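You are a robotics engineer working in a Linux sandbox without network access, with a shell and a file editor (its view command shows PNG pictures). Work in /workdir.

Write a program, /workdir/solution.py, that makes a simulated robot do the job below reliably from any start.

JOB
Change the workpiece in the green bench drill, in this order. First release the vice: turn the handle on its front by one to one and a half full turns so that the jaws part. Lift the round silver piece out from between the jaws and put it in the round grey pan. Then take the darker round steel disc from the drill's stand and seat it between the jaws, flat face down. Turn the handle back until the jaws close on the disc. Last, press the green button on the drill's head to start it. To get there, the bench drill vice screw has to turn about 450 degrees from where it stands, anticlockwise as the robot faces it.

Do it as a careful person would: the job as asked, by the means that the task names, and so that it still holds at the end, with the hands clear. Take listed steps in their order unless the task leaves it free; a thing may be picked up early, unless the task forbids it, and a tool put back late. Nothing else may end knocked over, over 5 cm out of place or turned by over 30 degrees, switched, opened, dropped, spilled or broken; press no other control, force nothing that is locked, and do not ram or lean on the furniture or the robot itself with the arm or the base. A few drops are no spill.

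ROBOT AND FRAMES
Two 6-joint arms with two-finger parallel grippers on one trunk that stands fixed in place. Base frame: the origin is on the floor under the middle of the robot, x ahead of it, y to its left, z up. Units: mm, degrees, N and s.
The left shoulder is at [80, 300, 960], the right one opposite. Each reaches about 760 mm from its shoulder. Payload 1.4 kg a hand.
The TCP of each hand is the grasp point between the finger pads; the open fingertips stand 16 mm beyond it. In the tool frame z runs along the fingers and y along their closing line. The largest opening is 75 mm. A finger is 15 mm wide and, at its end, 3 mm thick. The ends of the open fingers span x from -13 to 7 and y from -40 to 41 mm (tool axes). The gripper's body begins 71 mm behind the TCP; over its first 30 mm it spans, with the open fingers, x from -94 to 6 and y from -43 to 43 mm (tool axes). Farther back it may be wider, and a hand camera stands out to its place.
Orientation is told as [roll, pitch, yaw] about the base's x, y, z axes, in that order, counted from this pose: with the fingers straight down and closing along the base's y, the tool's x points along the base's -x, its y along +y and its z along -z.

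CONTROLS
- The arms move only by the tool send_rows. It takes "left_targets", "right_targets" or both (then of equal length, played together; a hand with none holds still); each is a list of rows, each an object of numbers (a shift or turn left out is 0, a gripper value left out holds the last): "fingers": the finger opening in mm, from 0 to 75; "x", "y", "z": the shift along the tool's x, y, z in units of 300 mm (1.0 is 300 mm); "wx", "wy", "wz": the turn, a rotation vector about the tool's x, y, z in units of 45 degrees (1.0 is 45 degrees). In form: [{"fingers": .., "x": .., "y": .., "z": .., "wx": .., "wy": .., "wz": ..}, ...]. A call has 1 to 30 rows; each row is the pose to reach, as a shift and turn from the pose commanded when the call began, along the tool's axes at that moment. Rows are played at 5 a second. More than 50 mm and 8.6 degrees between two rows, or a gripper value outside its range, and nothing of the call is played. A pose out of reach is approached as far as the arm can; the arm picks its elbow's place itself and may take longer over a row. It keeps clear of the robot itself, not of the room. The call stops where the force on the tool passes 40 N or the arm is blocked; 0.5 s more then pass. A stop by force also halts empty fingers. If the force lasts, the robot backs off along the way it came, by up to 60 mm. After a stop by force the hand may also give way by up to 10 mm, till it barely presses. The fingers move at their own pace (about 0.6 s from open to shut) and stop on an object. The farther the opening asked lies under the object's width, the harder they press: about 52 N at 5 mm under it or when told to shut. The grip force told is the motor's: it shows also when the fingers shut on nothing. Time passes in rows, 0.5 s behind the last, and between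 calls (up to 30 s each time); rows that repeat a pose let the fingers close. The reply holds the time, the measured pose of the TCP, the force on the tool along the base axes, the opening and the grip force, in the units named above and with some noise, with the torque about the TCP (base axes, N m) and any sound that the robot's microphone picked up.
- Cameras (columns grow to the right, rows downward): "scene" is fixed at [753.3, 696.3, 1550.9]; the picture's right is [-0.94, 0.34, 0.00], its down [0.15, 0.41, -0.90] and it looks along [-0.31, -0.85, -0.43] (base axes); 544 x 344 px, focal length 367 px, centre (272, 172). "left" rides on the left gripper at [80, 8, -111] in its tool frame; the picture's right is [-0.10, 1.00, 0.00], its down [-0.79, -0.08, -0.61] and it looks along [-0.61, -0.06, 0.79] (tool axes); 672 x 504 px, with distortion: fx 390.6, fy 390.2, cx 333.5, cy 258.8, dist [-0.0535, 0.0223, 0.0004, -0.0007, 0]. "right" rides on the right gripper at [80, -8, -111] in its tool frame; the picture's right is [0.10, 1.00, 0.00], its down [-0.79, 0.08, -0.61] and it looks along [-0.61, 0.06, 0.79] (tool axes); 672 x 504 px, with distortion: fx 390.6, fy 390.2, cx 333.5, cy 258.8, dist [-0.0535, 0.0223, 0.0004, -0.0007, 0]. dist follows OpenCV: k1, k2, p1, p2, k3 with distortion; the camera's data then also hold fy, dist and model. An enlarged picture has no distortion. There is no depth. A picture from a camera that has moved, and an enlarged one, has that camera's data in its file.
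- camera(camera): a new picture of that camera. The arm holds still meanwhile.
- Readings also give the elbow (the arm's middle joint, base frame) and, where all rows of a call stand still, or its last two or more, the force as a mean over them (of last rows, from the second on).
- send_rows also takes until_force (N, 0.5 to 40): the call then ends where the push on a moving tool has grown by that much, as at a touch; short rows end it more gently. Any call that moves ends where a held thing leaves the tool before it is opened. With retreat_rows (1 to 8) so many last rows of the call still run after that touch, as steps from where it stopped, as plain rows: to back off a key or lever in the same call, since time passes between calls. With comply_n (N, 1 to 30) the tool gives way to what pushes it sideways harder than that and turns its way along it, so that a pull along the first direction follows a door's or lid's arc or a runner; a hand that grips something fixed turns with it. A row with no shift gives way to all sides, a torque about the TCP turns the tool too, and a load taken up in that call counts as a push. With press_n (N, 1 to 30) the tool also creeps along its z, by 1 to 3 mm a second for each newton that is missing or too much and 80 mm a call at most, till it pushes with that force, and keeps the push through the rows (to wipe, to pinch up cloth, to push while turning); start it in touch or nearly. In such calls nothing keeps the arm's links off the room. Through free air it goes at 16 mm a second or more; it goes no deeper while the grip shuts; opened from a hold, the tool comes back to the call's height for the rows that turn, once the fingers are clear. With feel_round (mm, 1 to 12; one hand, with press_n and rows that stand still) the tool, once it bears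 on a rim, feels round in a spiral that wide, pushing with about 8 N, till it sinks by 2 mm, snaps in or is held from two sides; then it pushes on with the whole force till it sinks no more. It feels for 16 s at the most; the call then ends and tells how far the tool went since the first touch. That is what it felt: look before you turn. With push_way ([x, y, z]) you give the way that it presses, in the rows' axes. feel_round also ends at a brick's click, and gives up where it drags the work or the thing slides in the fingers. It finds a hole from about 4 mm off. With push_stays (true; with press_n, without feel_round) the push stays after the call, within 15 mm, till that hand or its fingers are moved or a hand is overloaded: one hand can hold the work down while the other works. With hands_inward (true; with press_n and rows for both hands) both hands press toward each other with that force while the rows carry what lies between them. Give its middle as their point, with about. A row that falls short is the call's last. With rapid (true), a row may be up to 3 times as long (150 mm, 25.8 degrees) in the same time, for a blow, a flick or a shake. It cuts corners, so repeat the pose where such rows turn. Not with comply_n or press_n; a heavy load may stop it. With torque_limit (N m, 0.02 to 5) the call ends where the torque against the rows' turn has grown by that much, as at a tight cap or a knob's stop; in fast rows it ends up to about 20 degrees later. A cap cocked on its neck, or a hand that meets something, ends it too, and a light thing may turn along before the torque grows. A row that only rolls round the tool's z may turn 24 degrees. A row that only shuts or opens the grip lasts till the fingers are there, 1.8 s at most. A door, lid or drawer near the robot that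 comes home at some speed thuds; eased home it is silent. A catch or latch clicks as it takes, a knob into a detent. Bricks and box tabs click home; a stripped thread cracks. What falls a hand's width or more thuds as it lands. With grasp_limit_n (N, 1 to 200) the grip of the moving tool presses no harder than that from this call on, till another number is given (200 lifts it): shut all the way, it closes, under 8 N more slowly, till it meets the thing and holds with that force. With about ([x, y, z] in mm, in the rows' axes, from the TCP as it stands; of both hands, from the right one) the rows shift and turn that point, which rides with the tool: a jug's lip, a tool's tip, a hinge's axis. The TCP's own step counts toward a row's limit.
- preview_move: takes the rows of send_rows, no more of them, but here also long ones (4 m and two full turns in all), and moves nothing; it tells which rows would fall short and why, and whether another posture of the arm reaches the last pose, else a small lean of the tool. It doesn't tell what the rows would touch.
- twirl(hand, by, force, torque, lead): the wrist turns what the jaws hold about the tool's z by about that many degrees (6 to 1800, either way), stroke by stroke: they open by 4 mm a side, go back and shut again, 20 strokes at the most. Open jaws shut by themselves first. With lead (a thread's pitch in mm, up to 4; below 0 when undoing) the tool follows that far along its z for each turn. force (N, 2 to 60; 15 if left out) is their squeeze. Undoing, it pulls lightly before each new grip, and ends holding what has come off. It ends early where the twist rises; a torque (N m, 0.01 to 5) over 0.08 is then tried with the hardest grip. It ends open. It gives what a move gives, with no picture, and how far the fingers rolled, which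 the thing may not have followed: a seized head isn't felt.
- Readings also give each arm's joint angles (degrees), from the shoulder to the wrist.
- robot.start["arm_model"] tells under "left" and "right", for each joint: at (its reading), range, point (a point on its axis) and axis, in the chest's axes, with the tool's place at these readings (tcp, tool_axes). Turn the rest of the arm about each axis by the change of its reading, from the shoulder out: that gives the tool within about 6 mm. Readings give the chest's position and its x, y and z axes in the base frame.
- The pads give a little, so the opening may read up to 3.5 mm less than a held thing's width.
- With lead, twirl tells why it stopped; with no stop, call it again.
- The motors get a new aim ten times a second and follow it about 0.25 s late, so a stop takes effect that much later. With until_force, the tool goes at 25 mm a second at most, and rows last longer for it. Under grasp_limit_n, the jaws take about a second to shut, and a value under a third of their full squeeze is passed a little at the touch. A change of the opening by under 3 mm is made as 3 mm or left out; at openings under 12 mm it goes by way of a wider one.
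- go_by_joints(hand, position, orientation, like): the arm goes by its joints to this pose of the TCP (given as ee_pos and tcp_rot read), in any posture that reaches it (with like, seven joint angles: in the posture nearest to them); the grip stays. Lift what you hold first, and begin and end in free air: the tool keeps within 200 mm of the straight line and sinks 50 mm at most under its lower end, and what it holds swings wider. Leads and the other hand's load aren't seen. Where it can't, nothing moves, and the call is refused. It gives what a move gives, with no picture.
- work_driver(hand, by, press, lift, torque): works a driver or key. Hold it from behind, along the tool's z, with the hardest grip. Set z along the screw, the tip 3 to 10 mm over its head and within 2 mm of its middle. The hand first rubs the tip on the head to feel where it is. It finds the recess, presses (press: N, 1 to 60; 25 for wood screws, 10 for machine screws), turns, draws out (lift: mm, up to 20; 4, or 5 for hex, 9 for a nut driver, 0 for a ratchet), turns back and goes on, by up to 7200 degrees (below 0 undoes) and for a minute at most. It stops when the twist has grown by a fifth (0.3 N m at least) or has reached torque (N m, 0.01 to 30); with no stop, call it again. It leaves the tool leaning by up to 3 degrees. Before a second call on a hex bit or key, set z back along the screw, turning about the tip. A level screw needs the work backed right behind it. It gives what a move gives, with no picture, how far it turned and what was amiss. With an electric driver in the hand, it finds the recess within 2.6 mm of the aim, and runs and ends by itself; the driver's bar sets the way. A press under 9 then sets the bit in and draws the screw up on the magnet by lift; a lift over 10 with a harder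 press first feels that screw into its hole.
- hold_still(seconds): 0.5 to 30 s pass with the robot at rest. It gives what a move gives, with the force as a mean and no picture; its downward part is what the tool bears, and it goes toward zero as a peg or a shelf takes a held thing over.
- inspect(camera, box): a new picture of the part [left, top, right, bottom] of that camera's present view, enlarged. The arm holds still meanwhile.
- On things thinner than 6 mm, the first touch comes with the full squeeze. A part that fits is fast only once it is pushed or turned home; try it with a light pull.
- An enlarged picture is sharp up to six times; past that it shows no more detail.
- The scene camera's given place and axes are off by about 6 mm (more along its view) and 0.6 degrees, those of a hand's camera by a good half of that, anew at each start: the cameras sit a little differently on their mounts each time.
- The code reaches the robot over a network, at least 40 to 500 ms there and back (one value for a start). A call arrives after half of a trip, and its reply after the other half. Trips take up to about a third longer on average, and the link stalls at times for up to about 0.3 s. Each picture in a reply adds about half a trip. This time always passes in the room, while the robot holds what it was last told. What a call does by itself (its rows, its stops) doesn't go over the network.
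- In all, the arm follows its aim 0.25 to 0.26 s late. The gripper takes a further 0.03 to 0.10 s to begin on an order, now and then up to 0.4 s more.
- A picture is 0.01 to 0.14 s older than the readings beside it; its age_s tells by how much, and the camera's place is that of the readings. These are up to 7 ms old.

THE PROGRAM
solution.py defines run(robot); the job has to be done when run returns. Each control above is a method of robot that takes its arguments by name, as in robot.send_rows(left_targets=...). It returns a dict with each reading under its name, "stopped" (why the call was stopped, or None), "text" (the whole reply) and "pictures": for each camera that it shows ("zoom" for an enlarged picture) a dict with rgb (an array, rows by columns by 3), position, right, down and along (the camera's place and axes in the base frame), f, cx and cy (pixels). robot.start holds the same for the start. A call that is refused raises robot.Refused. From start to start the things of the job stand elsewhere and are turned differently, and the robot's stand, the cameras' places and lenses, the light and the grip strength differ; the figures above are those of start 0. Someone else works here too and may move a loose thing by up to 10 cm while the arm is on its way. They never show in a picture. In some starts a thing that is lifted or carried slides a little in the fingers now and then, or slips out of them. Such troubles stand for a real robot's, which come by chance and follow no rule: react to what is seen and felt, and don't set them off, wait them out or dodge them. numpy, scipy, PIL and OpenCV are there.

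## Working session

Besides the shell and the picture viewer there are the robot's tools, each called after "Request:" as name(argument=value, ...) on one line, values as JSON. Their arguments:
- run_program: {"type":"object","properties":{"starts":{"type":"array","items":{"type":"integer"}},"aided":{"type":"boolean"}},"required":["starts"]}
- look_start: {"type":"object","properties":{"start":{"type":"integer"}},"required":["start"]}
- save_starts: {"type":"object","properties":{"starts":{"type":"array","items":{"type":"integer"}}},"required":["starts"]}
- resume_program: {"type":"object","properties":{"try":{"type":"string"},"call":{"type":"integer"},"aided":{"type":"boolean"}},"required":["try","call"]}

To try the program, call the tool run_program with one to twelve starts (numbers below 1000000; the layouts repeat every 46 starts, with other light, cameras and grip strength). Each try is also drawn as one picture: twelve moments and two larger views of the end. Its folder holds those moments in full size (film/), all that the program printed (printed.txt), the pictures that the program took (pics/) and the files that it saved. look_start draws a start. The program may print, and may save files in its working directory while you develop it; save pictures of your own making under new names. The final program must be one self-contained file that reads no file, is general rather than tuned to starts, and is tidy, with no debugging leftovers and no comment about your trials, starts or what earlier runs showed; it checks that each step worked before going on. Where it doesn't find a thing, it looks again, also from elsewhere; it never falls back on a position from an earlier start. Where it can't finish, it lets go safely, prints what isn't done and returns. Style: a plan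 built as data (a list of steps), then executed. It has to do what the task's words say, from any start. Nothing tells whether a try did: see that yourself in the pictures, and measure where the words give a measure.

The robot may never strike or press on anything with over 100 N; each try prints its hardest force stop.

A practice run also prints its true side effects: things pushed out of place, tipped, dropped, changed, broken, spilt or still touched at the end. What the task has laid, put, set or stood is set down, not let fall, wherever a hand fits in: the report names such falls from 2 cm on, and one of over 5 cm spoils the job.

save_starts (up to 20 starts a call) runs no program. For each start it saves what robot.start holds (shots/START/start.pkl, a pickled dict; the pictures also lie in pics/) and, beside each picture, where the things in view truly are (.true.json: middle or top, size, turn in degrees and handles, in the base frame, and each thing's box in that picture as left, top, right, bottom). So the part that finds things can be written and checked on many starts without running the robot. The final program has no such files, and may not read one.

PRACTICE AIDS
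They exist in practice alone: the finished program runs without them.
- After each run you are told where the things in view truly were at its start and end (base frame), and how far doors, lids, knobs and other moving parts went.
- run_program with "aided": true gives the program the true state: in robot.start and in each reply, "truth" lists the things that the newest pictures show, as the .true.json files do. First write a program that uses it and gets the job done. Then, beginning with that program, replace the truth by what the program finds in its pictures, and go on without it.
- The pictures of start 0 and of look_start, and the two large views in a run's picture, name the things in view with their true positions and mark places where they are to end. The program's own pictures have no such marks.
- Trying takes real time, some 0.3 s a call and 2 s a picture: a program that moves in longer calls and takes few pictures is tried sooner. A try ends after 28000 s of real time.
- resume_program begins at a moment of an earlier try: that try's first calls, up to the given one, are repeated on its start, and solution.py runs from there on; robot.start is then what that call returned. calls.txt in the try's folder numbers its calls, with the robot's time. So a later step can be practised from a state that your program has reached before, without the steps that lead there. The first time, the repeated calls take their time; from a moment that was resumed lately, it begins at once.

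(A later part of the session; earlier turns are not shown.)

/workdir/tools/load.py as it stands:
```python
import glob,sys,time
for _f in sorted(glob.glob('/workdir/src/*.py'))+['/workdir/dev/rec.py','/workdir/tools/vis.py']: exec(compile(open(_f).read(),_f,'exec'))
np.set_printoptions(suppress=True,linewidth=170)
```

Request:
run_program(starts=[211,165,203,210,224,185,187,190,193,194,198,218], aided=true)

```text
start 211: the program ran to its end; ended at 514 s after 262 calls; force stops 0; side effects: none; picture: runs/030_start211/film.png
truly, at the start (base frame, mm): bench drill vice screw middle [522.0, 47.0, 908.0], turned to 450.0 degrees (shut -2700.0, open 4095.0); aluminium billet middle [735.0, -11.0, 924.0], turned 1.0 degrees; steel billet middle [451.0, 172.0, 780.0], turned -15.0 degrees; bench drill vice top [726.0, -27.0, 910.0], turned -110.0 degrees; bench drill start button middle [683.0, 12.0, 1240.0], slid to -0.0 (shut 0.0, open 4.0); drip pan middle [442.0, -41.0, 790.0], turned 13.0 degrees; bench drill vice jaw middle [636.0, 5.0, 908.0], slid to 5.0 (shut -30.0, open 46.0)
truly, at the end (base frame, mm): bench drill vice screw middle [523.0, 48.0, 905.0], turned to 713.2 degrees (shut -2700.0, open 4095.0); aluminium billet middle [443.0, -42.0, 788.0], turned 0.0 degrees; steel billet middle [730.0, -26.0, 920.0], turned 36.0 degrees; bench drill vice top [726.0, -27.0, 910.0], turned -110.0 degrees; bench drill start button middle [683.0, 12.0, 1240.0], slid to -0.0 (shut 0.0, open 4.0); drip pan middle [442.0, -41.0, 790.0], turned 13.0 degrees; bench drill vice jaw middle [638.0, 4.0, 908.0], slid to 7.9 (shut -30.0, open 46.0)
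truly, parts that move: bench drill vice screw turns from -2700 (shut) to 4095 (open) degrees: 450 at the start, -0.3 to 713.2 on the way, 713.2 at the end; bench drill start button slides from 0 (shut) to 4 (open) mm: -0 at the start, -0 to 2.8 on the way, -0 at the end; bench drill vice jaw slides from -30 (shut) to 46 (open) mm: 5 at the start, -0 to 7.9 on the way, 7.9 at the end; bench drill spindle turns from 0 (shut) to 360 (open) degrees: 0 at the start, 0 to 32006.8 on the way, 32006.8 at the end; bench drill quill slides from 0 (shut) to 85 (open) mm: -0 at the start, -0 to -0 on the way, 0 at the end; bench drill feed lever turns from 0 (shut) to 140 (open) degrees: -0 at the start, -0 to -0 on the way, -0 at the end; bench drill stop button slides from 0 (shut) to 4 (open) mm: -0 at the start, -0 to -0 on the way, -0 at the end

start 165: the program ran to its end; ended at 522 s after 265 calls; force stops 0; side effects: none; picture: runs/030_start165/film.png
truly, at the start (base frame, mm): bench drill vice screw middle [522.0, 47.0, 908.0], turned to 450.0 degrees (shut -2700.0, open 4095.0); aluminium billet middle [735.0, -11.0, 924.0], turned 1.0 degrees; drip pan top [442.0, -41.0, 774.0], turned 13.0 degrees; steel billet middle [451.0, 172.0, 780.0], turned -15.0 degrees; bench drill vice top [726.0, -27.0, 910.0], turned -110.0 degrees; bench drill start button middle [683.0, 12.0, 1240.0], slid to -0.0 (shut 0.0, open 4.0); drip pan middle [442.0, -41.0, 790.0], turned 13.0 degrees; bench drill vice jaw middle [636.0, 5.0, 908.0], slid to 5.0 (shut -30.0, open 46.0)
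truly, at the end (base frame, mm): bench drill vice screw middle [523.0, 48.0, 905.0], turned to 712.7 degrees (shut -2700.0, open 4095.0); aluminium billet middle [444.0, -45.0, 788.0], turned 1.0 degrees; drip pan top [442.0, -41.0, 774.0], turned 13.0 degrees; steel billet middle [730.0, -27.0, 920.0], turned 43.0 degrees; bench drill vice top [726.0, -27.0, 910.0], turned -110.0 degrees; bench drill start button middle [683.0, 12.0, 1240.0], slid to -0.0 (shut 0.0, open 4.0); drip pan middle [442.0, -41.0, 790.0], turned 13.0 degrees; bench drill vice jaw middle [638.0, 4.0, 908.0], slid to 7.9 (shut -30.0, open 46.0)
truly, parts that move: bench drill vice screw turns from -2700 (shut) to 4095 (open) degrees: 450 at the start, -5.9 to 712.7 on the way, 712.7 at the end; bench drill start button slides from 0 (shut) to 4 (open) mm: -0 at the start, -0 to 2.7 on the way, -0 at the end; bench drill vice jaw slides from -30 (shut) to 46 (open) mm: 5 at the start, -0.1 to 7.9 on the way, 7.9 at the end; bench drill spindle turns from 0 (shut) to 360 (open) degrees: 0 at the start, 0 to 22951.6 on the way, 22951.6 at the end; bench drill stop button slides from 0 (shut) to 4 (open) mm: -0 at the start, -0 to -0 on the way, -0 at the end; bench drill quill slides from 0 (shut) to 85 (open) mm: -0 at the start, -0 to -0 on the way, 0 at the end; bench drill feed lever turns from 0 (shut) to 140 (open) degrees: -0 at the start, -0 to -0 on the way, -0 at the end

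start 203: the program ran to its end; ended at 433 s after 264 calls; force stops 0; side effects: none; picture: runs/030_start203/film.png
truly, at the start (base frame, mm): bench drill vice screw middle [572.0, 47.0, 908.0], turned to 450.0 degrees (shut -2700.0, open 4095.0); aluminium billet middle [777.0, -28.0, 924.0], turned -180.0 degrees; drip pan top [574.0, -21.0, 774.0], turned -94.0 degrees; steel billet middle [458.0, 82.0, 780.0], turned 155.0 degrees; bench drill vice top [776.0, -27.0, 910.0], turned -110.0 degrees; bench drill start button middle [733.0, 12.0, 1240.0], slid to -0.0 (shut 0.0, open 4.0); drip pan middle [574.0, -21.0, 790.0], turned -94.0 degrees; bench drill vice jaw middle [686.0, 5.0, 908.0], slid to 5.0 (shut -30.0, open 46.0)
truly, at the end (base frame, mm): bench drill vice screw middle [573.0, 48.0, 905.0], turned to 713.0 degrees (shut -2700.0, open 4095.0); aluminium billet middle [579.0, -16.0, 788.0], turned -149.0 degrees; drip pan top [574.0, -21.0, 774.0], turned -94.0 degrees; steel billet middle [779.0, -30.0, 920.0], turned 163.0 degrees; bench drill vice top [776.0, -27.0, 910.0], turned -110.0 degrees; bench drill start button middle [733.0, 12.0, 1240.0], slid to -0.0 (shut 0.0, open 4.0); drip pan middle [574.0, -21.0, 790.0], turned -94.0 degrees; bench drill vice jaw middle [688.0, 4.0, 908.0], slid to 7.9 (shut -30.0, open 46.0)
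truly, parts that move: bench drill vice screw turns from -2700 (shut) to 4095 (open) degrees: 450 at the start, 1 to 713 on the way, 713 at the end; bench drill start button slides from 0 (shut) to 4 (open) mm: -0 at the start, -0 to 2.5 on the way, -0 at the end; bench drill vice jaw slides from -30 (shut) to 46 (open) mm: 5 at the start, 0 to 7.9 on the way, 7.9 at the end; bench drill spindle turns from 0 (shut) to 360 (open) degrees: 0 at the start, 0 to 20196.4 on the way, 20196.4 at the end; bench drill stop button slides from 0 (shut) to 4 (open) mm: -0 at the start, -0 to -0 on the way, -0 at the end; bench drill quill slides from 0 (shut) to 85 (open) mm: -0 at the start, -0 to -0 on the way, 0 at the end; bench drill feed lever turns from 0 (shut) to 140 (open) degrees: -0 at the start, -0 to -0 on the way, -0 at the end

start 210: the program ran to its end; ended at 544 s after 281 calls; force stops 0; side effects: none; picture: runs/030_start210/film.png
truly, at the start (base frame, mm): bench drill vice screw middle [572.0, -3.0, 908.0], turned to 450.0 degrees (shut -2700.0, open 4095.0); aluminium billet middle [777.0, -78.0, 924.0], turned -180.0 degrees; drip pan top [514.0, -129.0, 774.0], turned 48.0 degrees; steel billet middle [471.0, 112.0, 780.0], turned -161.0 degrees; bench drill vice top [776.0, -77.0, 910.0], turned -110.0 degrees; bench drill start button middle [733.0, -38.0, 1240.0], slid to -0.0 (shut 0.0, open 4.0); drip pan middle [514.0, -129.0, 790.0], turned 48.0 degrees; bench drill vice jaw middle [686.0, -45.0, 908.0], slid to 5.0 (shut -30.0, open 46.0)
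truly, at the end (base frame, mm): bench drill vice screw middle [573.0, -2.0, 905.0], turned to 712.6 degrees (shut -2700.0, open 4095.0); aluminium billet middle [525.0, -126.0, 788.0], turned 180.0 degrees; drip pan top [514.0, -129.0, 774.0], turned 47.0 degrees; steel billet middle [780.0, -77.0, 920.0], turned -145.0 degrees; bench drill vice top [776.0, -77.0, 910.0], turned -110.0 degrees; bench drill start button middle [733.0, -38.0, 1240.0], slid to -0.0 (shut 0.0, open 4.0); drip pan middle [514.0, -129.0, 790.0], turned 47.0 degrees; bench drill vice jaw middle [688.0, -46.0, 908.0], slid to 7.9 (shut -30.0, open 46.0)
truly, parts that move: bench drill vice screw turns from -2700 (shut) to 4095 (open) degrees: 450 at the start, -1.6 to 712.6 on the way, 712.6 at the end; bench drill start button slides from 0 (shut) to 4 (open) mm: -0 at the start, -0 to 3.2 on the way, -0 at the end; bench drill vice jaw slides from -30 (shut) to 46 (open) mm: 5 at the start, 0 to 7.9 on the way, 7.9 at the end; bench drill spindle turns from 0 (shut) to 360 (open) degrees: 0 at the start, 0 to 33955.6 on the way, 33955.6 at the end; bench drill stop button slides from 0 (shut) to 4 (open) mm: -0 at the start, -0 to -0 on the way, -0 at the end; bench drill quill slides from 0 (shut) to 85 (open) mm: -0 at the start, -0 to -0 on the way, 0 at the end; bench drill feed lever turns from 0 (shut) to 140 (open) degrees: -0 at the start, -0 to -0 on the way, -0 at the end

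start 224: the program ran to its end; ended at 449 s after 252 calls; force stops 0; side effects: none; picture: runs/030_start224/film.png
truly, at the start (base frame, mm): bench drill vice screw middle [572.0, -3.0, 908.0], turned to 450.0 degrees (shut -2700.0, open 4095.0); aluminium billet middle [777.0, -78.0, 924.0], turned -180.0 degrees; drip pan top [496.0, -119.0, 774.0], turned -68.0 degrees; steel billet middle [501.0, 11.0, 780.0], turned -27.0 degrees; bench drill vice top [776.0, -77.0, 910.0], turned -110.0 degrees; bench drill start button middle [733.0, -38.0, 1240.0], slid to -0.0 (shut 0.0, open 4.0); drip pan middle [496.0, -119.0, 790.0], turned -68.0 degrees; bench drill vice jaw middle [686.0, -45.0, 908.0], slid to 5.0 (shut -30.0, open 46.0)
truly, at the end (base frame, mm): bench drill vice screw middle [573.0, -2.0, 905.0], turned to 711.8 degrees (shut -2700.0, open 4095.0); aluminium billet middle [505.0, -119.0, 788.0], turned 149.0 degrees; drip pan top [496.0, -119.0, 774.0], turned -68.0 degrees; steel billet middle [779.0, -79.0, 920.0], turned -12.0 degrees; bench drill vice top [776.0, -77.0, 910.0], turned -110.0 degrees; bench drill start button middle [733.0, -38.0, 1240.0], slid to -0.0 (shut 0.0, open 4.0); drip pan middle [496.0, -119.0, 790.0], turned -68.0 degrees; bench drill vice jaw middle [688.0, -46.0, 908.0], slid to 7.9 (shut -30.0, open 46.0)
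truly, parts that move: bench drill vice screw turns from -2700 (shut) to 4095 (open) degrees: 450 at the start, -3.4 to 711.9 on the way, 711.8 at the end; bench drill start button slides from 0 (shut) to 4 (open) mm: -0 at the start, -0 to 3.1 on the way, -0 at the end; bench drill vice jaw slides from -30 (shut) to 46 (open) mm: 5 at the start, -0 to 7.9 on the way, 7.9 at the end; bench drill spindle turns from 0 (shut) to 360 (open) degrees: 0 at the start, 0 to 38189.2 on the way, 38189.2 at the end; bench drill quill slides from 0 (shut) to 85 (open) mm: -0 at the start, -0 to -0 on the way, 0 at the end; bench drill feed lever turns from 0 (shut) to 140 (open) degrees: -0 at the start, -0 to -0 on the way, -0 at the end; bench drill stop button slides from 0 (shut) to 4 (open) mm: -0 at the start, -0 to -0 on the way, -0 at the end

start 185: the program ran to its end; ended at 505 s after 275 calls; force stops 0; side effects: none; picture: runs/030_start185/film.png
truly, at the start (base frame, mm): bench drill vice screw middle [513.0, 14.0, 908.0], turned to 450.0 degrees (shut -2700.0, open 4095.0); aluminium billet middle [718.0, 90.0, 924.0], turned 131.0 degrees; drip pan top [542.0, -67.0, 774.0], turned 108.0 degrees; steel billet middle [352.0, 37.0, 780.0], turned 92.0 degrees; bench drill vice top [709.0, 105.0, 910.0], turned -65.0 degrees; bench drill start button middle [651.0, 102.0, 1240.0], slid to -0.0 (shut 0.0, open 4.0); drip pan middle [542.0, -67.0, 790.0], turned 108.0 degrees; bench drill vice jaw middle [623.0, 64.0, 908.0], slid to 5.0 (shut -30.0, open 46.0); bench drill spindle middle [713.0, 106.0, 1093.0], turned to 0.0 degrees (shut 0.0, open 360.0)
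truly, at the end (base frame, mm): bench drill vice screw middle [512.0, 15.0, 905.0], turned to 713.5 degrees (shut -2700.0, open 4095.0); aluminium billet middle [544.0, -65.0, 788.0], turned 175.0 degrees; drip pan top [542.0, -67.0, 774.0], turned 108.0 degrees; steel billet middle [712.0, 107.0, 920.0], turned 94.0 degrees; bench drill vice top [709.0, 105.0, 910.0], turned -65.0 degrees; bench drill start button middle [651.0, 102.0, 1240.0], slid to -0.0 (shut 0.0, open 4.0); drip pan middle [542.0, -67.0, 790.0], turned 108.0 degrees; bench drill vice jaw middle [625.0, 66.0, 908.0], slid to 7.9 (shut -30.0, open 46.0); bench drill spindle middle [713.0, 106.0, 1093.0], turned to 71050.1 degrees (shut 0.0, open 360.0)
truly, parts that move: bench drill vice screw turns from -2700 (shut) to 4095 (open) degrees: 450 at the start, 0.4 to 713.6 on the way, 713.5 at the end; bench drill start button slides from 0 (shut) to 4 (open) mm: -0 at the start, -0 to 2.6 on the way, -0 at the end; bench drill vice jaw slides from -30 (shut) to 46 (open) mm: 5 at the start, 0 to 7.9 on the way, 7.9 at the end; bench drill spindle turns from 0 (shut) to 360 (open) degrees: 0 at the start, 0 to 71050.1 on the way, 71050.1 at the end; bench drill quill slides from 0 (shut) to 85 (open) mm: -0 at the start, -0 to -0 on the way, 0 at the end; bench drill stop button slides from 0 (shut) to 4 (open) mm: -0 at the start, -0 to -0 on the way, -0 at the end; bench drill feed lever turns from 0 (shut) to 140 (open) degrees: -0 at the start, -0 to -0 on the way, -0 at the end

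start 187: the program ran to its end; ended at 475 s after 261 calls; force stops 0; side effects: none; picture: runs/030_start187/film.png
truly, at the start (base frame, mm): bench drill vice screw middle [522.0, -3.0, 908.0], turned to 450.0 degrees (shut -2700.0, open 4095.0); aluminium billet middle [727.0, -78.0, 924.0], turned -180.0 degrees; drip pan top [488.0, -84.0, 774.0], turned 66.0 degrees; steel billet middle [555.0, 134.0, 780.0], turned -91.0 degrees; bench drill vice top [726.0, -77.0, 910.0], turned -110.0 degrees; bench drill start button middle [683.0, -38.0, 1240.0], slid to -0.0 (shut 0.0, open 4.0); drip pan middle [488.0, -84.0, 790.0], turned 66.0 degrees; bench drill vice jaw middle [636.0, -45.0, 908.0], slid to 5.0 (shut -30.0, open 46.0)
truly, at the end (base frame, mm): bench drill vice screw middle [523.0, -2.0, 905.0], turned to 711.7 degrees (shut -2700.0, open 4095.0); aluminium billet middle [498.0, -79.0, 788.0], turned -165.0 degrees; drip pan top [488.0, -84.0, 774.0], turned 66.0 degrees; steel billet middle [730.0, -76.0, 920.0], turned -61.0 degrees; bench drill vice top [726.0, -77.0, 910.0], turned -110.0 degrees; bench drill start button middle [683.0, -38.0, 1240.0], slid to -0.0 (shut 0.0, open 4.0); drip pan middle [488.0, -84.0, 790.0], turned 66.0 degrees; bench drill vice jaw middle [638.0, -46.0, 908.0], slid to 7.9 (shut -30.0, open 46.0)
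truly, parts that move: bench drill vice screw turns from -2700 (shut) to 4095 (open) degrees: 450 at the start, 0.8 to 711.7 on the way, 711.7 at the end; bench drill start button slides from 0 (shut) to 4 (open) mm: -0 at the start, -0 to 2.5 on the way, -0 at the end; bench drill vice jaw slides from -30 (shut) to 46 (open) mm: 5 at the start, 0 to 7.9 on the way, 7.9 at the end; bench drill spindle turns from 0 (shut) to 360 (open) degrees: 0 at the start, 0 to 23102.8 on the way, 23102.8 at the end; bench drill stop button slides from 0 (shut) to 4 (open) mm: -0 at the start, -0 to -0 on the way, -0 at the end; bench drill quill slides from 0 (shut) to 85 (open) mm: -0 at the start, -0 to -0 on the way, 0 at the end; bench drill feed lever turns from 0 (shut) to 140 (open) degrees: -0 at the start, -0 to -0 on the way, -0 at the end

start 190: the program ran to its end; ended at 448 s after 258 calls; force stops 0; side effects: none; picture: runs/030_start190/film.png
truly, at the start (base frame, mm): bench drill vice screw middle [522.0, -3.0, 908.0], turned to 450.0 degrees (shut -2700.0, open 4095.0); aluminium billet middle [727.0, -78.0, 924.0], turned -180.0 degrees; drip pan top [510.0, -75.0, 774.0], turned -150.0 degrees; steel billet middle [441.0, 124.0, 780.0], turned -1.0 degrees; bench drill vice top [726.0, -77.0, 910.0], turned -110.0 degrees; bench drill start button middle [683.0, -38.0, 1240.0], slid to -0.0 (shut 0.0, open 4.0); drip pan middle [510.0, -75.0, 790.0], turned -150.0 degrees; bench drill vice jaw middle [636.0, -45.0, 908.0], slid to 5.0 (shut -30.0, open 46.0)
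truly, at the end (base frame, mm): bench drill vice screw middle [523.0, -2.0, 905.0], turned to 713.5 degrees (shut -2700.0, open 4095.0); aluminium billet middle [516.0, -67.0, 788.0], turned -134.0 degrees; drip pan top [510.0, -75.0, 774.0], turned -150.0 degrees; steel billet middle [729.0, -78.0, 920.0], turned 28.0 degrees; bench drill vice top [726.0, -77.0, 910.0], turned -110.0 degrees; bench drill start button middle [683.0, -38.0, 1240.0], slid to -0.0 (shut 0.0, open 4.0); drip pan middle [510.0, -75.0, 790.0], turned -150.0 degrees; bench drill vice jaw middle [638.0, -46.0, 908.0], slid to 7.9 (shut -30.0, open 46.0)
truly, parts that move: bench drill vice screw turns from -2700 (shut) to 4095 (open) degrees: 450 at the start, -0.9 to 713.5 on the way, 713.5 at the end; bench drill start button slides from 0 (shut) to 4 (open) mm: -0 at the start, -0 to 2.6 on the way, -0 at the end; bench drill vice jaw slides from -30 (shut) to 46 (open) mm: 5 at the start, 0 to 7.9 on the way, 7.9 at the end; bench drill spindle turns from 0 (shut) to 360 (open) degrees: 0 at the start, 0 to 20482 on the way, 20482 at the end; bench drill stop button slides from 0 (shut) to 4 (open) mm: -0 at the start, -0 to -0 on the way, -0 at the end; bench drill quill slides from 0 (shut) to 85 (open) mm: -0 at the start, -0 to -0 on the way, 0 at the end; bench drill feed lever turns from 0 (shut) to 140 (open) degrees: -0 at the start, -0 to -0 on the way, -0 at the end

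start 193: the program ran to its end; ended at 593 s after 286 calls; force stops 0; side effects: none; picture: runs/030_start193/film.png
truly, at the start (base frame, mm): bench drill vice screw middle [513.0, -57.0, 908.0], turned to 450.0 degrees (shut -2700.0, open 4095.0); aluminium billet middle [711.0, 35.0, 924.0], turned -135.0 degrees; steel billet middle [496.0, 18.0, 780.0], turned 143.0 degrees; bench drill vice top [709.0, 34.0, 910.0], turned -65.0 degrees; drip pan middle [516.0, -173.0, 790.0], turned 19.0 degrees; bench drill vice jaw middle [623.0, -6.0, 908.0], slid to 5.0 (shut -30.0, open 46.0)
truly, at the end (base frame, mm): bench drill vice screw middle [512.0, -56.0, 905.0], turned to 713.5 degrees (shut -2700.0, open 4095.0); aluminium billet middle [520.0, -171.0, 788.0], turned -120.0 degrees; drip pan top [516.0, -173.0, 774.0], turned 19.0 degrees; steel billet middle [713.0, 36.0, 920.0], turned 165.0 degrees; bench drill vice top [709.0, 34.0, 910.0], turned -65.0 degrees; drip pan middle [516.0, -173.0, 790.0], turned 19.0 degrees; bench drill vice jaw middle [625.0, -5.0, 908.0], slid to 7.9 (shut -30.0, open 46.0)
truly, parts that move: bench drill vice screw turns from -2700 (shut) to 4095 (open) degrees: 450 at the start, 0.6 to 713.5 on the way, 713.5 at the end; bench drill vice jaw slides from -30 (shut) to 46 (open) mm: 5 at the start, 0 to 7.9 on the way, 7.9 at the end; bench drill spindle turns from 0 (shut) to 360 (open) degrees: 0 at the start, 0 to 34711.6 on the way, 34711.6 at the end; bench drill quill slides from 0 (shut) to 85 (open) mm: -0 at the start, -0 to -0 on the way, 0 at the end; bench drill start button slides from 0 (shut) to 4 (open) mm: -0 at the start, -0 to 2.6 on the way, -0 at the end; bench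 drill stop button slides from 0 (shut) to 4 (open) mm: -0 at the start, -0 to -0 on the way, -0 at the end; bench drill feed lever turns from 0 (shut) to 140 (open) degrees: -0 at the start, -0 to -0 on the way, -0 at the end

start 194: the program ran to its end; ended at 442 s after 241 calls; force stops 0; side effects: none; picture: runs/030_start194/film.png
truly, at the start (base frame, mm): bench drill vice screw middle [513.0, -57.0, 908.0], turned to 450.0 degrees (shut -2700.0, open 4095.0); aluminium billet middle [711.0, 35.0, 924.0], turned -135.0 degrees; drip pan top [508.0, -143.0, 774.0], turned -58.0 degrees; steel billet middle [397.0, -73.0, 780.0], turned 72.0 degrees; bench drill vice top [709.0, 34.0, 910.0], turned -65.0 degrees; bench drill start button middle [651.0, 32.0, 1240.0], slid to -0.0 (shut 0.0, open 4.0); drip pan middle [508.0, -143.0, 790.0], turned -58.0 degrees; bench drill vice jaw middle [623.0, -6.0, 908.0], slid to 5.0 (shut -30.0, open 46.0)
truly, at the end (base frame, mm): bench drill vice screw middle [512.0, -56.0, 905.0], turned to 712.9 degrees (shut -2700.0, open 4095.0); aluminium billet middle [513.0, -137.0, 788.0], turned -90.0 degrees; drip pan top [508.0, -143.0, 774.0], turned -58.0 degrees; steel billet middle [713.0, 36.0, 920.0], turned 69.0 degrees; bench drill vice top [709.0, 34.0, 910.0], turned -65.0 degrees; bench drill start button middle [651.0, 32.0, 1240.0], slid to -0.0 (shut 0.0, open 4.0); drip pan middle [508.0, -143.0, 790.0], turned -58.0 degrees; bench drill vice jaw middle [625.0, -5.0, 908.0], slid to 7.9 (shut -30.0, open 46.0)
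truly, parts that move: bench drill vice screw turns from -2700 (shut) to 4095 (open) degrees: 450 at the start, -0.7 to 712.9 on the way, 712.9 at the end; bench drill start button slides from 0 (shut) to 4 (open) mm: -0 at the start, -0 to 3.5 on the way, -0 at the end; bench drill vice jaw slides from -30 (shut) to 46 (open) mm: 5 at the start, 0 to 7.9 on the way, 7.9 at the end; bench drill spindle turns from 0 (shut) to 360 (open) degrees: 0 at the start, 0 to 21725.2 on the way, 21725.2 at the end; bench drill quill slides from 0 (shut) to 85 (open) mm: -0 at the start, -0 to -0 on the way, 0 at the end; bench drill feed lever turns from 0 (shut) to 140 (open) degrees: -0 at the start, -0 to -0 on the way, -0 at the end; bench drill stop button slides from 0 (shut) to 4 (open) mm: -0 at the start, -0 to -0 on the way, -0 at the end

start 198: the program ran to its end; ended at 473 s after 249 calls; force stops 0; side effects: none; picture: runs/030_start198/film.png
truly, at the start (base frame, mm): bench drill vice screw middle [513.0, 14.0, 908.0], turned to 450.0 degrees (shut -2700.0, open 4095.0); aluminium billet middle [701.0, 127.0, 924.0], turned -130.0 degrees; drip pan top [535.0, -120.0, 774.0], turned 23.0 degrees; steel billet middle [404.0, -33.0, 780.0], turned 4.0 degrees; bench drill vice top [709.0, 105.0, 910.0], turned -65.0 degrees; bench drill start button middle [651.0, 102.0, 1240.0], slid to -0.0 (shut 0.0, open 4.0); drip pan middle [535.0, -120.0, 790.0], turned 23.0 degrees; bench drill vice jaw middle [623.0, 64.0, 908.0], slid to 5.0 (shut -30.0, open 46.0); bench drill spindle middle [713.0, 106.0, 1093.0], turned to 0.0 degrees (shut 0.0, open 360.0)
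truly, at the end (base frame, mm): bench drill vice screw middle [512.0, 15.0, 905.0], turned to 713.3 degrees (shut -2700.0, open 4095.0); aluminium billet middle [542.0, -115.0, 788.0], turned -131.0 degrees; drip pan top [535.0, -119.0, 774.0], turned 23.0 degrees; steel billet middle [713.0, 107.0, 920.0], turned 3.0 degrees; bench drill vice top [709.0, 105.0, 910.0], turned -65.0 degrees; bench drill start button middle [651.0, 102.0, 1240.0], slid to -0.0 (shut 0.0, open 4.0); drip pan middle [535.0, -119.0, 790.0], turned 23.0 degrees; bench drill vice jaw middle [625.0, 66.0, 908.0], slid to 7.9 (shut -30.0, open 46.0); bench drill spindle middle [713.0, 106.0, 1093.0], turned to 72074.9 degrees (shut 0.0, open 360.0)
truly, parts that move: bench drill vice screw turns from -2700 (shut) to 4095 (open) degrees: 450 at the start, 5.2 to 713.3 on the way, 713.3 at the end; bench drill start button slides from 0 (shut) to 4 (open) mm: -0 at the start, -0 to 2.9 on the way, -0 at the end; bench drill vice jaw slides from -30 (shut) to 46 (open) mm: 5 at the start, 0.1 to 7.9 on the way, 7.9 at the end; bench drill spindle turns from 0 (shut) to 360 (open) degrees: 0 at the start, 0 to 72074.9 on the way, 72074.9 at the end; bench drill quill slides from 0 (shut) to 85 (open) mm: -0 at the start, -0 to -0 on the way, 0 at the end; bench drill stop button slides from 0 (shut) to 4 (open) mm: -0 at the start, -0 to -0 on the way, -0 at the end; bench drill feed lever turns from 0 (shut) to 140 (open) degrees: -0 at the start, -0 to -0 on the way, -0 at the end

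start 218: the program ran to its end; ended at 234 s after 86 calls; force stops 0; side effects: none; picture: runs/030_start218/film.png
truly, at the start (base frame, mm): bench drill vice screw middle [522.0, -3.0, 908.0], turned to 450.0 degrees (shut -2700.0, open 4095.0); aluminium billet middle [727.0, -78.0, 924.0], turned -180.0 degrees; drip pan top [520.0, -65.0, 774.0], turned 13.0 degrees; steel billet middle [392.0, 10.0, 780.0], turned 139.0 degrees; bench drill vice top [726.0, -77.0, 910.0], turned -110.0 degrees; bench drill start button middle [683.0, -38.0, 1240.0], slid to -0.0 (shut 0.0, open 4.0); drip pan middle [520.0, -65.0, 790.0], turned 13.0 degrees; bench drill vice jaw middle [636.0, -45.0, 908.0], slid to 5.0 (shut -30.0, open 46.0)
truly, at the end (base frame, mm): bench drill vice screw middle [523.0, -2.0, 905.0], turned to 2.0 degrees (shut -2700.0, open 4095.0); aluminium billet middle [727.0, -78.0, 924.0], turned -180.0 degrees; drip pan top [520.0, -65.0, 774.0], turned 13.0 degrees; steel billet middle [392.0, 10.0, 780.0], turned 139.0 degrees; bench drill vice top [726.0, -77.0, 910.0], turned -110.0 degrees; bench drill start button middle [683.0, -38.0, 1240.0], slid to -0.0 (shut 0.0, open 4.0); drip pan middle [520.0, -65.0, 790.0], turned 13.0 degrees; bench drill vice jaw middle [631.0, -43.0, 908.0], slid to 0.0 (shut -30.0, open 46.0)
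truly, parts that move: bench drill vice screw turns from -2700 (shut) to 4095 (open) degrees: 450 at the start, 1.8 to 450.4 on the way, 2 at the end; bench drill start button slides from 0 (shut) to 4 (open) mm: -0 at the start, -0 to -0 on the way, -0 at the end; bench drill vice jaw slides from -30 (shut) to 46 (open) mm: 5 at the start, 0 to 5 on the way, 0 at the end; bench drill spindle turns from 0 (shut) to 360 (open) degrees: 0 at the start, 0 to 0 on the way, 0 at the end; bench drill stop button slides from 0 (shut) to 4 (open) mm: -0 at the start, -0 to -0 on the way, -0 at the end; bench drill quill slides from 0 (shut) to 85 (open) mm: -0 at the start, -0 to -0 on the way, -0 at the end; bench drill feed lever turns from 0 (shut) to 140 (open) degrees: -0 at the start, -0 to -0 on the way, -0 at the end
```

```bash
cd /workdir; grep -H PRINT runs/030_*/trace.txt | grep -v "done:" | cut -c1-170; cat runs/030_start218/printed.txt | tail -20; grep -v follow runs/030_start218/trace.txt | cut -c1-220 | tail -70
```

```text
runs/030_start185/trace.txt:[124] PRINT setback: the fingers missed the steel disc
runs/030_start193/trace.txt:[137] PRINT setback: the left arm was stopped: stopped in row 4 (left hand): the held thing left the tool; the commanded pose is now the measu
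runs/030_start218/trace.txt:[61] PRINT setback: the silver piece is out of reach
runs/030_start218/trace.txt:[64] PRINT setback: the silver piece is out of reach
runs/030_start218/trace.txt:[67] PRINT setback: the silver piece is out of reach
runs/030_start218/trace.txt:[70] PRINT setback: the silver piece is out of reach
runs/030_start218/trace.txt:[73] PRINT setback: the silver piece is out of reach
runs/030_start218/trace.txt:[76] PRINT setback: the silver piece is out of reach
runs/030_start218/trace.txt:[79] PRINT setback: the silver piece is out of reach
runs/030_start218/trace.txt:[82] PRINT setback: the silver piece is out of reach
runs/030_start218/trace.txt:[85] PRINT setback: the silver piece is out of reach
[24] look#4 left sup 0.41 368 nudge [-0.3 -0.   2.1 -0.3  0.3  0. ] tool [-317.6   40.3  882.8]
[24] crank 159.21 true 159.6 (0.27, 68, array([0.7, 0. , 0.1, 0.2]))
[24] choose left 55.0 -80.0 161.9
[27] look#5 left sup 0.43 395 nudge [-0.9 -2.3 -1.2  0.1  0.2 -0.2] tool [-315.   -22.   873.3]
[27] crank 159.86 true 159.6 (0.31, 69, array([ 0.7, -0.3,  0.1, -0.1]))
[28] settle [-0.4  0.2 -1.3]
[31] settle [-1.1  0.3 -1.5]
[32] fingers 0.0 -> 18.2 tool [-264.3   14.2  870.7] F [ 1.1 -1.2 -0.2]
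[40] fingers 42.0 -> 42.1 tool [-265.4  -25.   936.2] F [ 0.6 -1.1  0.1]
[42] look#6 left sup 0.43 397 nudge [-0.   1.8 -0.7  0.3  0.1  0.3] tool [-313.5    8.7  940. ]
[42] crank 325.66 true 324.4 (0.31, 61, array([-1.7, -0.1, -0. ,  0.1]))
[42] choose left 55.0 -80.0 144.5
[45] look#7 left sup 0.38 466 nudge [ 1.4  1.4 -1.2  0.1  0.1 -0. ] tool [-311.6  -51.4  938.7]
[45] crank 325.55 true 324.4 (0.37, 71, array([-0.1, -0.4,  0.1,  0.4]))
[45] settle [-3.2 -0.5 -3.1]
[48] settle [ 0.1 -0.4 -0.7]
[49] fingers 0.0 -> 18.5 tool [-263.4  -20.4  935.7] F [-1.2 -0.   0.7]
[56] fingers 42.0 -> 42.6 tool [-265.2   32.5  894.7] F [0.4 0.3 0.2]
[58] look#8 left sup 0.4 427 nudge [-0.3 -0.8  0.   0.2  0.1 -0.1] tool [-319.2   63.3  907.1]
[58] crank 467.17 true 467.4 (0.39, 71, array([ 2.7, -0.2,  0. ,  0.2]))
[58] PRINT done: release the vice
[58] choose right [18.8 44.  40.7 50.1 90.1  2.2]
[61] look#9 right sup 0.44 605 nudge [ 2.  -0.3  0.7 -0.1 -0.1 -0. ] tool [-100.1  -72.7 1032.1]
[61] search silver piece [(0.76, [-3.5, -0.8, 910.0], None), (0.75, [-3.7, -0.3, 910.0], None)] true (array([ -2.2,  -0.5, 910. ]), 0)
[61] located silver piece [ -3.5  -0.8 910. ] None true (array([ -2.2,  -0.5, 910. ]), 0)
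[61] PRINT setback: the silver piece is out of reach
[62] choose right [19.2 43.  42.7 49.1 90.4  2.5]
[64] look#10 right sup 0.44 615 nudge [-0.   0.4 -0.2 -0.1 -0.1 -0. ] tool [-102.6  -74.  1025.1]
[64] search silver piece [(0.76, [-3.4, -0.2, 910.0], None), (0.76, [-3.5, -0.5, 910.0], None)] true (array([ -2.2,  -0.5, 910. ]), 0)
[64] located silver piece [ -3.4  -0.2 910. ] None true (array([ -2.2,  -0.5, 910. ]), 0)
[64] PRINT setback: the silver piece is out of reach
[65] choose right [19.2 42.9 42.6 49.  90.4  2.6]
[67] look#11 right sup 0.45 600 nudge [ 0.3 -0.1 -0.   0.   0.1  0. ] tool [-101.7  -71.7 1032.8]
[67] search silver piece [(0.77, [-3.6, -0.5, 910.0], None), (0.76, [-3.4, -0.8, 910.0], None)] true (array([ -2.2,  -0.5, 910. ]), 0)
[67] located silver piece [ -3.6  -0.5 910. ] None true (array([ -2.2,  -0.5, 910. ]), 0)
[67] PRINT setback: the silver piece is out of reach
[68] choose right [19.2 42.8 42.9 48.9 90.4  2.6]
[70] look#12 right sup 0.45 605 nudge [ 0.  -0.1  0.   0.  -0.  -0. ] tool [-103.5  -72.4 1030.3]
[70] search silver piece [(0.77, [-3.6, -0.2, 910.0], None), (0.77, [-3.6, -0.4, 910.0], None)] true (array([ -2.2,  -0.5, 910. ]), 0)
[70] located silver piece [ -3.6  -0.2 910. ] None true (array([ -2.2,  -0.5, 910. ]), 0)
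[70] PRINT setback: the silver piece is out of reach
[71] choose right [19.3 42.9 42.8 48.9 90.5  2.6]
[73] look#13 right sup 0.45 605 nudge [ 0.1 -0.1  0.1  0.  -0.  -0. ] tool [-103.5  -72.5 1030.3]
[73] search silver piece [(0.77, [-3.6, -0.5, 910.0], None), (0.77, [-3.6, -0.3, 910.0], None)] true (array([ -2.2,  -0.5, 910. ]), 0)
[73] located silver piece [ -3.6  -0.5 910. ] None true (array([ -2.2,  -0.5, 910. ]), 0)
[73] PRINT setback: the silver piece is out of reach
[74] choose right [19.2 42.8 43.  48.8 90.5  2.6]
[76] look#14 right sup 0.45 600 nudge [-0.3  0.2 -0.2 -0.  -0.   0. ] tool [-102.9  -72.4 1030. ]
[76] search silver piece [(0.77, [-3.5, -0.5, 910.0], None), (0.77, [-3.6, -0.3, 910.0], None)] true (array([ -2.2,  -0.5, 910. ]), 0)
[76] located silver piece [ -3.5  -0.5 910. ] None true (array([ -2.2,  -0.5, 910. ]), 0)
[76] PRINT setback: the silver piece is out of reach
[77] choose right [19.2 42.7 43.  48.8 90.5  2.6]
[79] look#15 right sup 0.45 621 nudge [-0.2 -0.2  0.2 -0.  -0.   0. ] tool [-104.4  -73.8 1027.7]
[79] search silver piece [(0.77, [-3.4, -0.2, 910.0], None), (0.76, [-3.4, -0.5, 910.0], None)] true (array([ -2.2,  -0.5, 910. ]), 0)
[79] located silver piece [ -3.4  -0.2 910. ] None true (array([ -2.2,  -0.5, 910. ]), 0)
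[79] PRINT setback: the silver piece is out of reach
[80] choose right [19.2 42.9 42.8 48.9 90.5  2.6]
[82] look#16 right sup 0.45 616 nudge [-0.4 -0.3  0.1  0.  -0.   0. ] tool [-104.2  -73.7 1028.2]
[82] search silver piece [(0.76, [-3.3, -0.4, 910.0], None), (0.76, [-3.5, -0.6, 910.0], None)] true (array([ -2.2,  -0.5, 910. ]), 0)
[82] located silver piece [ -3.3  -0.4 910. ] None true (array([ -2.2,  -0.5, 910. ]), 0)
[82] PRINT setback: the silver piece is out of reach
[83] choose right [19.1 42.9 42.9 48.8 90.4  2.6]
[85] look#17 right sup 0.45 604 nudge [-0.2 -0.1 -0.1  0.  -0.   0. ] tool [-102.7  -72.4 1029.7]
[85] search silver piece [(0.77, [-3.5, -0.2, 910.0], None), (0.77, [-3.4, -0.4, 910.0], None)] true (array([ -2.2,  -0.5, 910. ]), 0)
[85] located silver piece [ -3.5  -0.2 910. ] None true (array([ -2.2,  -0.5, 910. ]), 0)
[85] PRINT setback: the silver piece is out of reach
[86] PRINT not done: put the silver piece in the pan; seat the steel disc between the jaws; close the jaws on the disc; start the drill; draw the hands back
[86] errors left [-7.04, 11.73, 0.09, 0.21, -0.08, -0.55, 0.29, -0.37, 0.78, 0.44, 0.26, 1.5, -1.06, -0.65, -0.65, -0.12, -0.39, -0.07]
[86] errors right [-9.29, 5.6, 1.16, -0.07, -0.05, -0.5, -0.03, 0.21, 0.15, -0.19, -1.21, -2.77, -0.54, 0.68, -1.29, 0.16, 0.22, -0.28]
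[86] real time 598.32 cpu 98.23
```

```bash
cd /workdir && grep -v follow runs/030_start218/trace.txt | cut -c1-220 | head -16; cat dev/plan10.py; cat dev/fake.py
```

```text
[1] search pan [(0.44, [-197.6, -38.1, 770.0], None), (0.39, [-199.6, -57.5, 770.0], None)] true (array([-201.1,  -59.1,  770. ]), 0)
[1] search steel disc [(0.79, [-345.3, -31.9, 770.0], None), (0.76, [-344.5, -31.2, 770.0], None)] true (array([-347.1,  -32.4,  770. ]), 0)
[1] choose left [ 25.   14.2  86.7  35.2  79.  -11.2]
[3] look#0 left sup 0.37 499 nudge [-4.2  1.8 16.3 -0.8 -0.9  0.7] tool [-292.4   65.3 1026.9]
[3] choose right [ 18.   11.3  89.8  35.9  75.1 -15.4]
[6] look#1 right sup 0.44 630 nudge [-8.1 -0.7 -1.3  0.3 -2.   1.8] tool [-211.4 -134.8 1029. ]
[6] choose right [38.6 31.2 60.  60.4 99.9 19.5]
[8] look#2 right sup 0.35 446 nudge [-1.1 -2.4 -2.3 -0.6 -0.  -0.1] tool [-291.6  -38.1 1006.8]
[8] crank 20.21 true 19.4 (0.41, 72, array([ 0.2, -0.1,  0.3,  0.3]))
[8] PRINT done: find the drill and the things around it
[8] choose left 55.0 -80.0 142.9
[10] fingers 42.0 -> 42.0 tool [-449.7  234.7  883.6] F [-0.2  0.5  0.7]
[12] look#3 left sup 0.39 435 nudge [ 4.   3.9  2.9  1.2 -0.7  0.3] tool [-315.7  -19.1  944.3]
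[12] crank 20.76 true 19.4 (0.38, 70, array([ 0.5, -0.5, -0.3, -0.8]))
[13] settle [-2.8 -0.8 -0.8]
[14] settle [1.3 0.9 1.1]
# is every step within reach, with the arms' errors drawn at random?
import os
exec(open('/workdir/dev/fake.py').read())
def chain(w,name,site):
    b=w.bench; out=[]
    def push(name,arm,poses,end): out.append(f'push {arm.name[0]}>{end[:2]}'); b.places[name]=end
    def pick(arm,name,grip,route): w.grip=grip; w.m=top_merit(w.approaches(arm,name,grip,b.places[name]))
    def put(arm,spots): o=best(w.placings(arm,name,w.grip,spots)); b.places[name]=o[2]; out.append(f'{arm.name[0]}{w.m:.0f}/{o[0]:.0f}>{o[2]}')
    w.push,w.pick,w.put=push,pick,put; w.setbacks=0
    for k in range(9):
        if not w.advance(name,site):
            w.setbacks+=1; out.append('x')
            if w.setbacks>RETRY: return out,False
        if site_of(b.places[name])==site: return out,True
    return out+['LOOP'],False
RETRY=int(os.environ.get('RETRY',0))
def draw_errors(w,rng):
    for a in w.arms:
        e=rng.normal(size=18)*ARM_ERROR; e[:6]*=.4; a.learn(e,a.doubt)
if __name__=='__main__':
  K=int(sys.argv[1])
  for n in [int(a) for a in sys.argv[2:]]:
    w=fake(n); b=w.bench; rng=np.random.default_rng(n); P=dict(b.places); t=time.time(); bad=collections.Counter()
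    for k in range(K):
        draw_errors(w,rng); b.places=dict(P); b.crank=19.4+450
        for name,site in (('silver piece','pan'),('steel disc','jaws')):
            out,ok=chain(w,name,site); bad[name[:5]]+=not ok
            if not ok or len(out)>3: print('  ',n,k,name,' | '.join(out),flush=True)
            b.places[name]=b.spots(site)[0][1]
        b.crank=19.4-270; w.setbacks=RETRY
        if not any(any(w.presses(a)) for a in w.arms): bad['button']+=1
    print(n,dict(bad),'of',K,round(time.time()-t),'s',flush=True)
# planning only: a robot that moves perfectly and a Worker that knows the truth
exec(open('/workdir/tools/load.py').read())
np.set_printoptions(precision=0)
class FakeRobot:
    class Refused(Exception): pass
    def __init__(s,n): s.start=pickle.load(open(f'/workdir/shots/{n}/start.pkl','rb'))
def true_place(s,name,D):
    t=[t for t in things(s) if t['name']==name and 'centre' in t][0]; p=carry(inverse(D),t['centre']); p[2]=t['foot_top_z'][0]; return p
def fake(n):
    r=FakeRobot(n); w=Worker(r); D=drill(n)
    w.arms=[Arm(r,h,w.random) for h in('left','right')]
    for a in w.arms: a.start_from(D); a.calibrated=True
    b=w.bench; b.crank=b.crank_at_start=19.4
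    b.places={k:true_place(n,v,D) for k,v in{'silver piece':'aluminium billet','steel disc':'steel billet','pan':'drip pan'}.items()}
    return w
```

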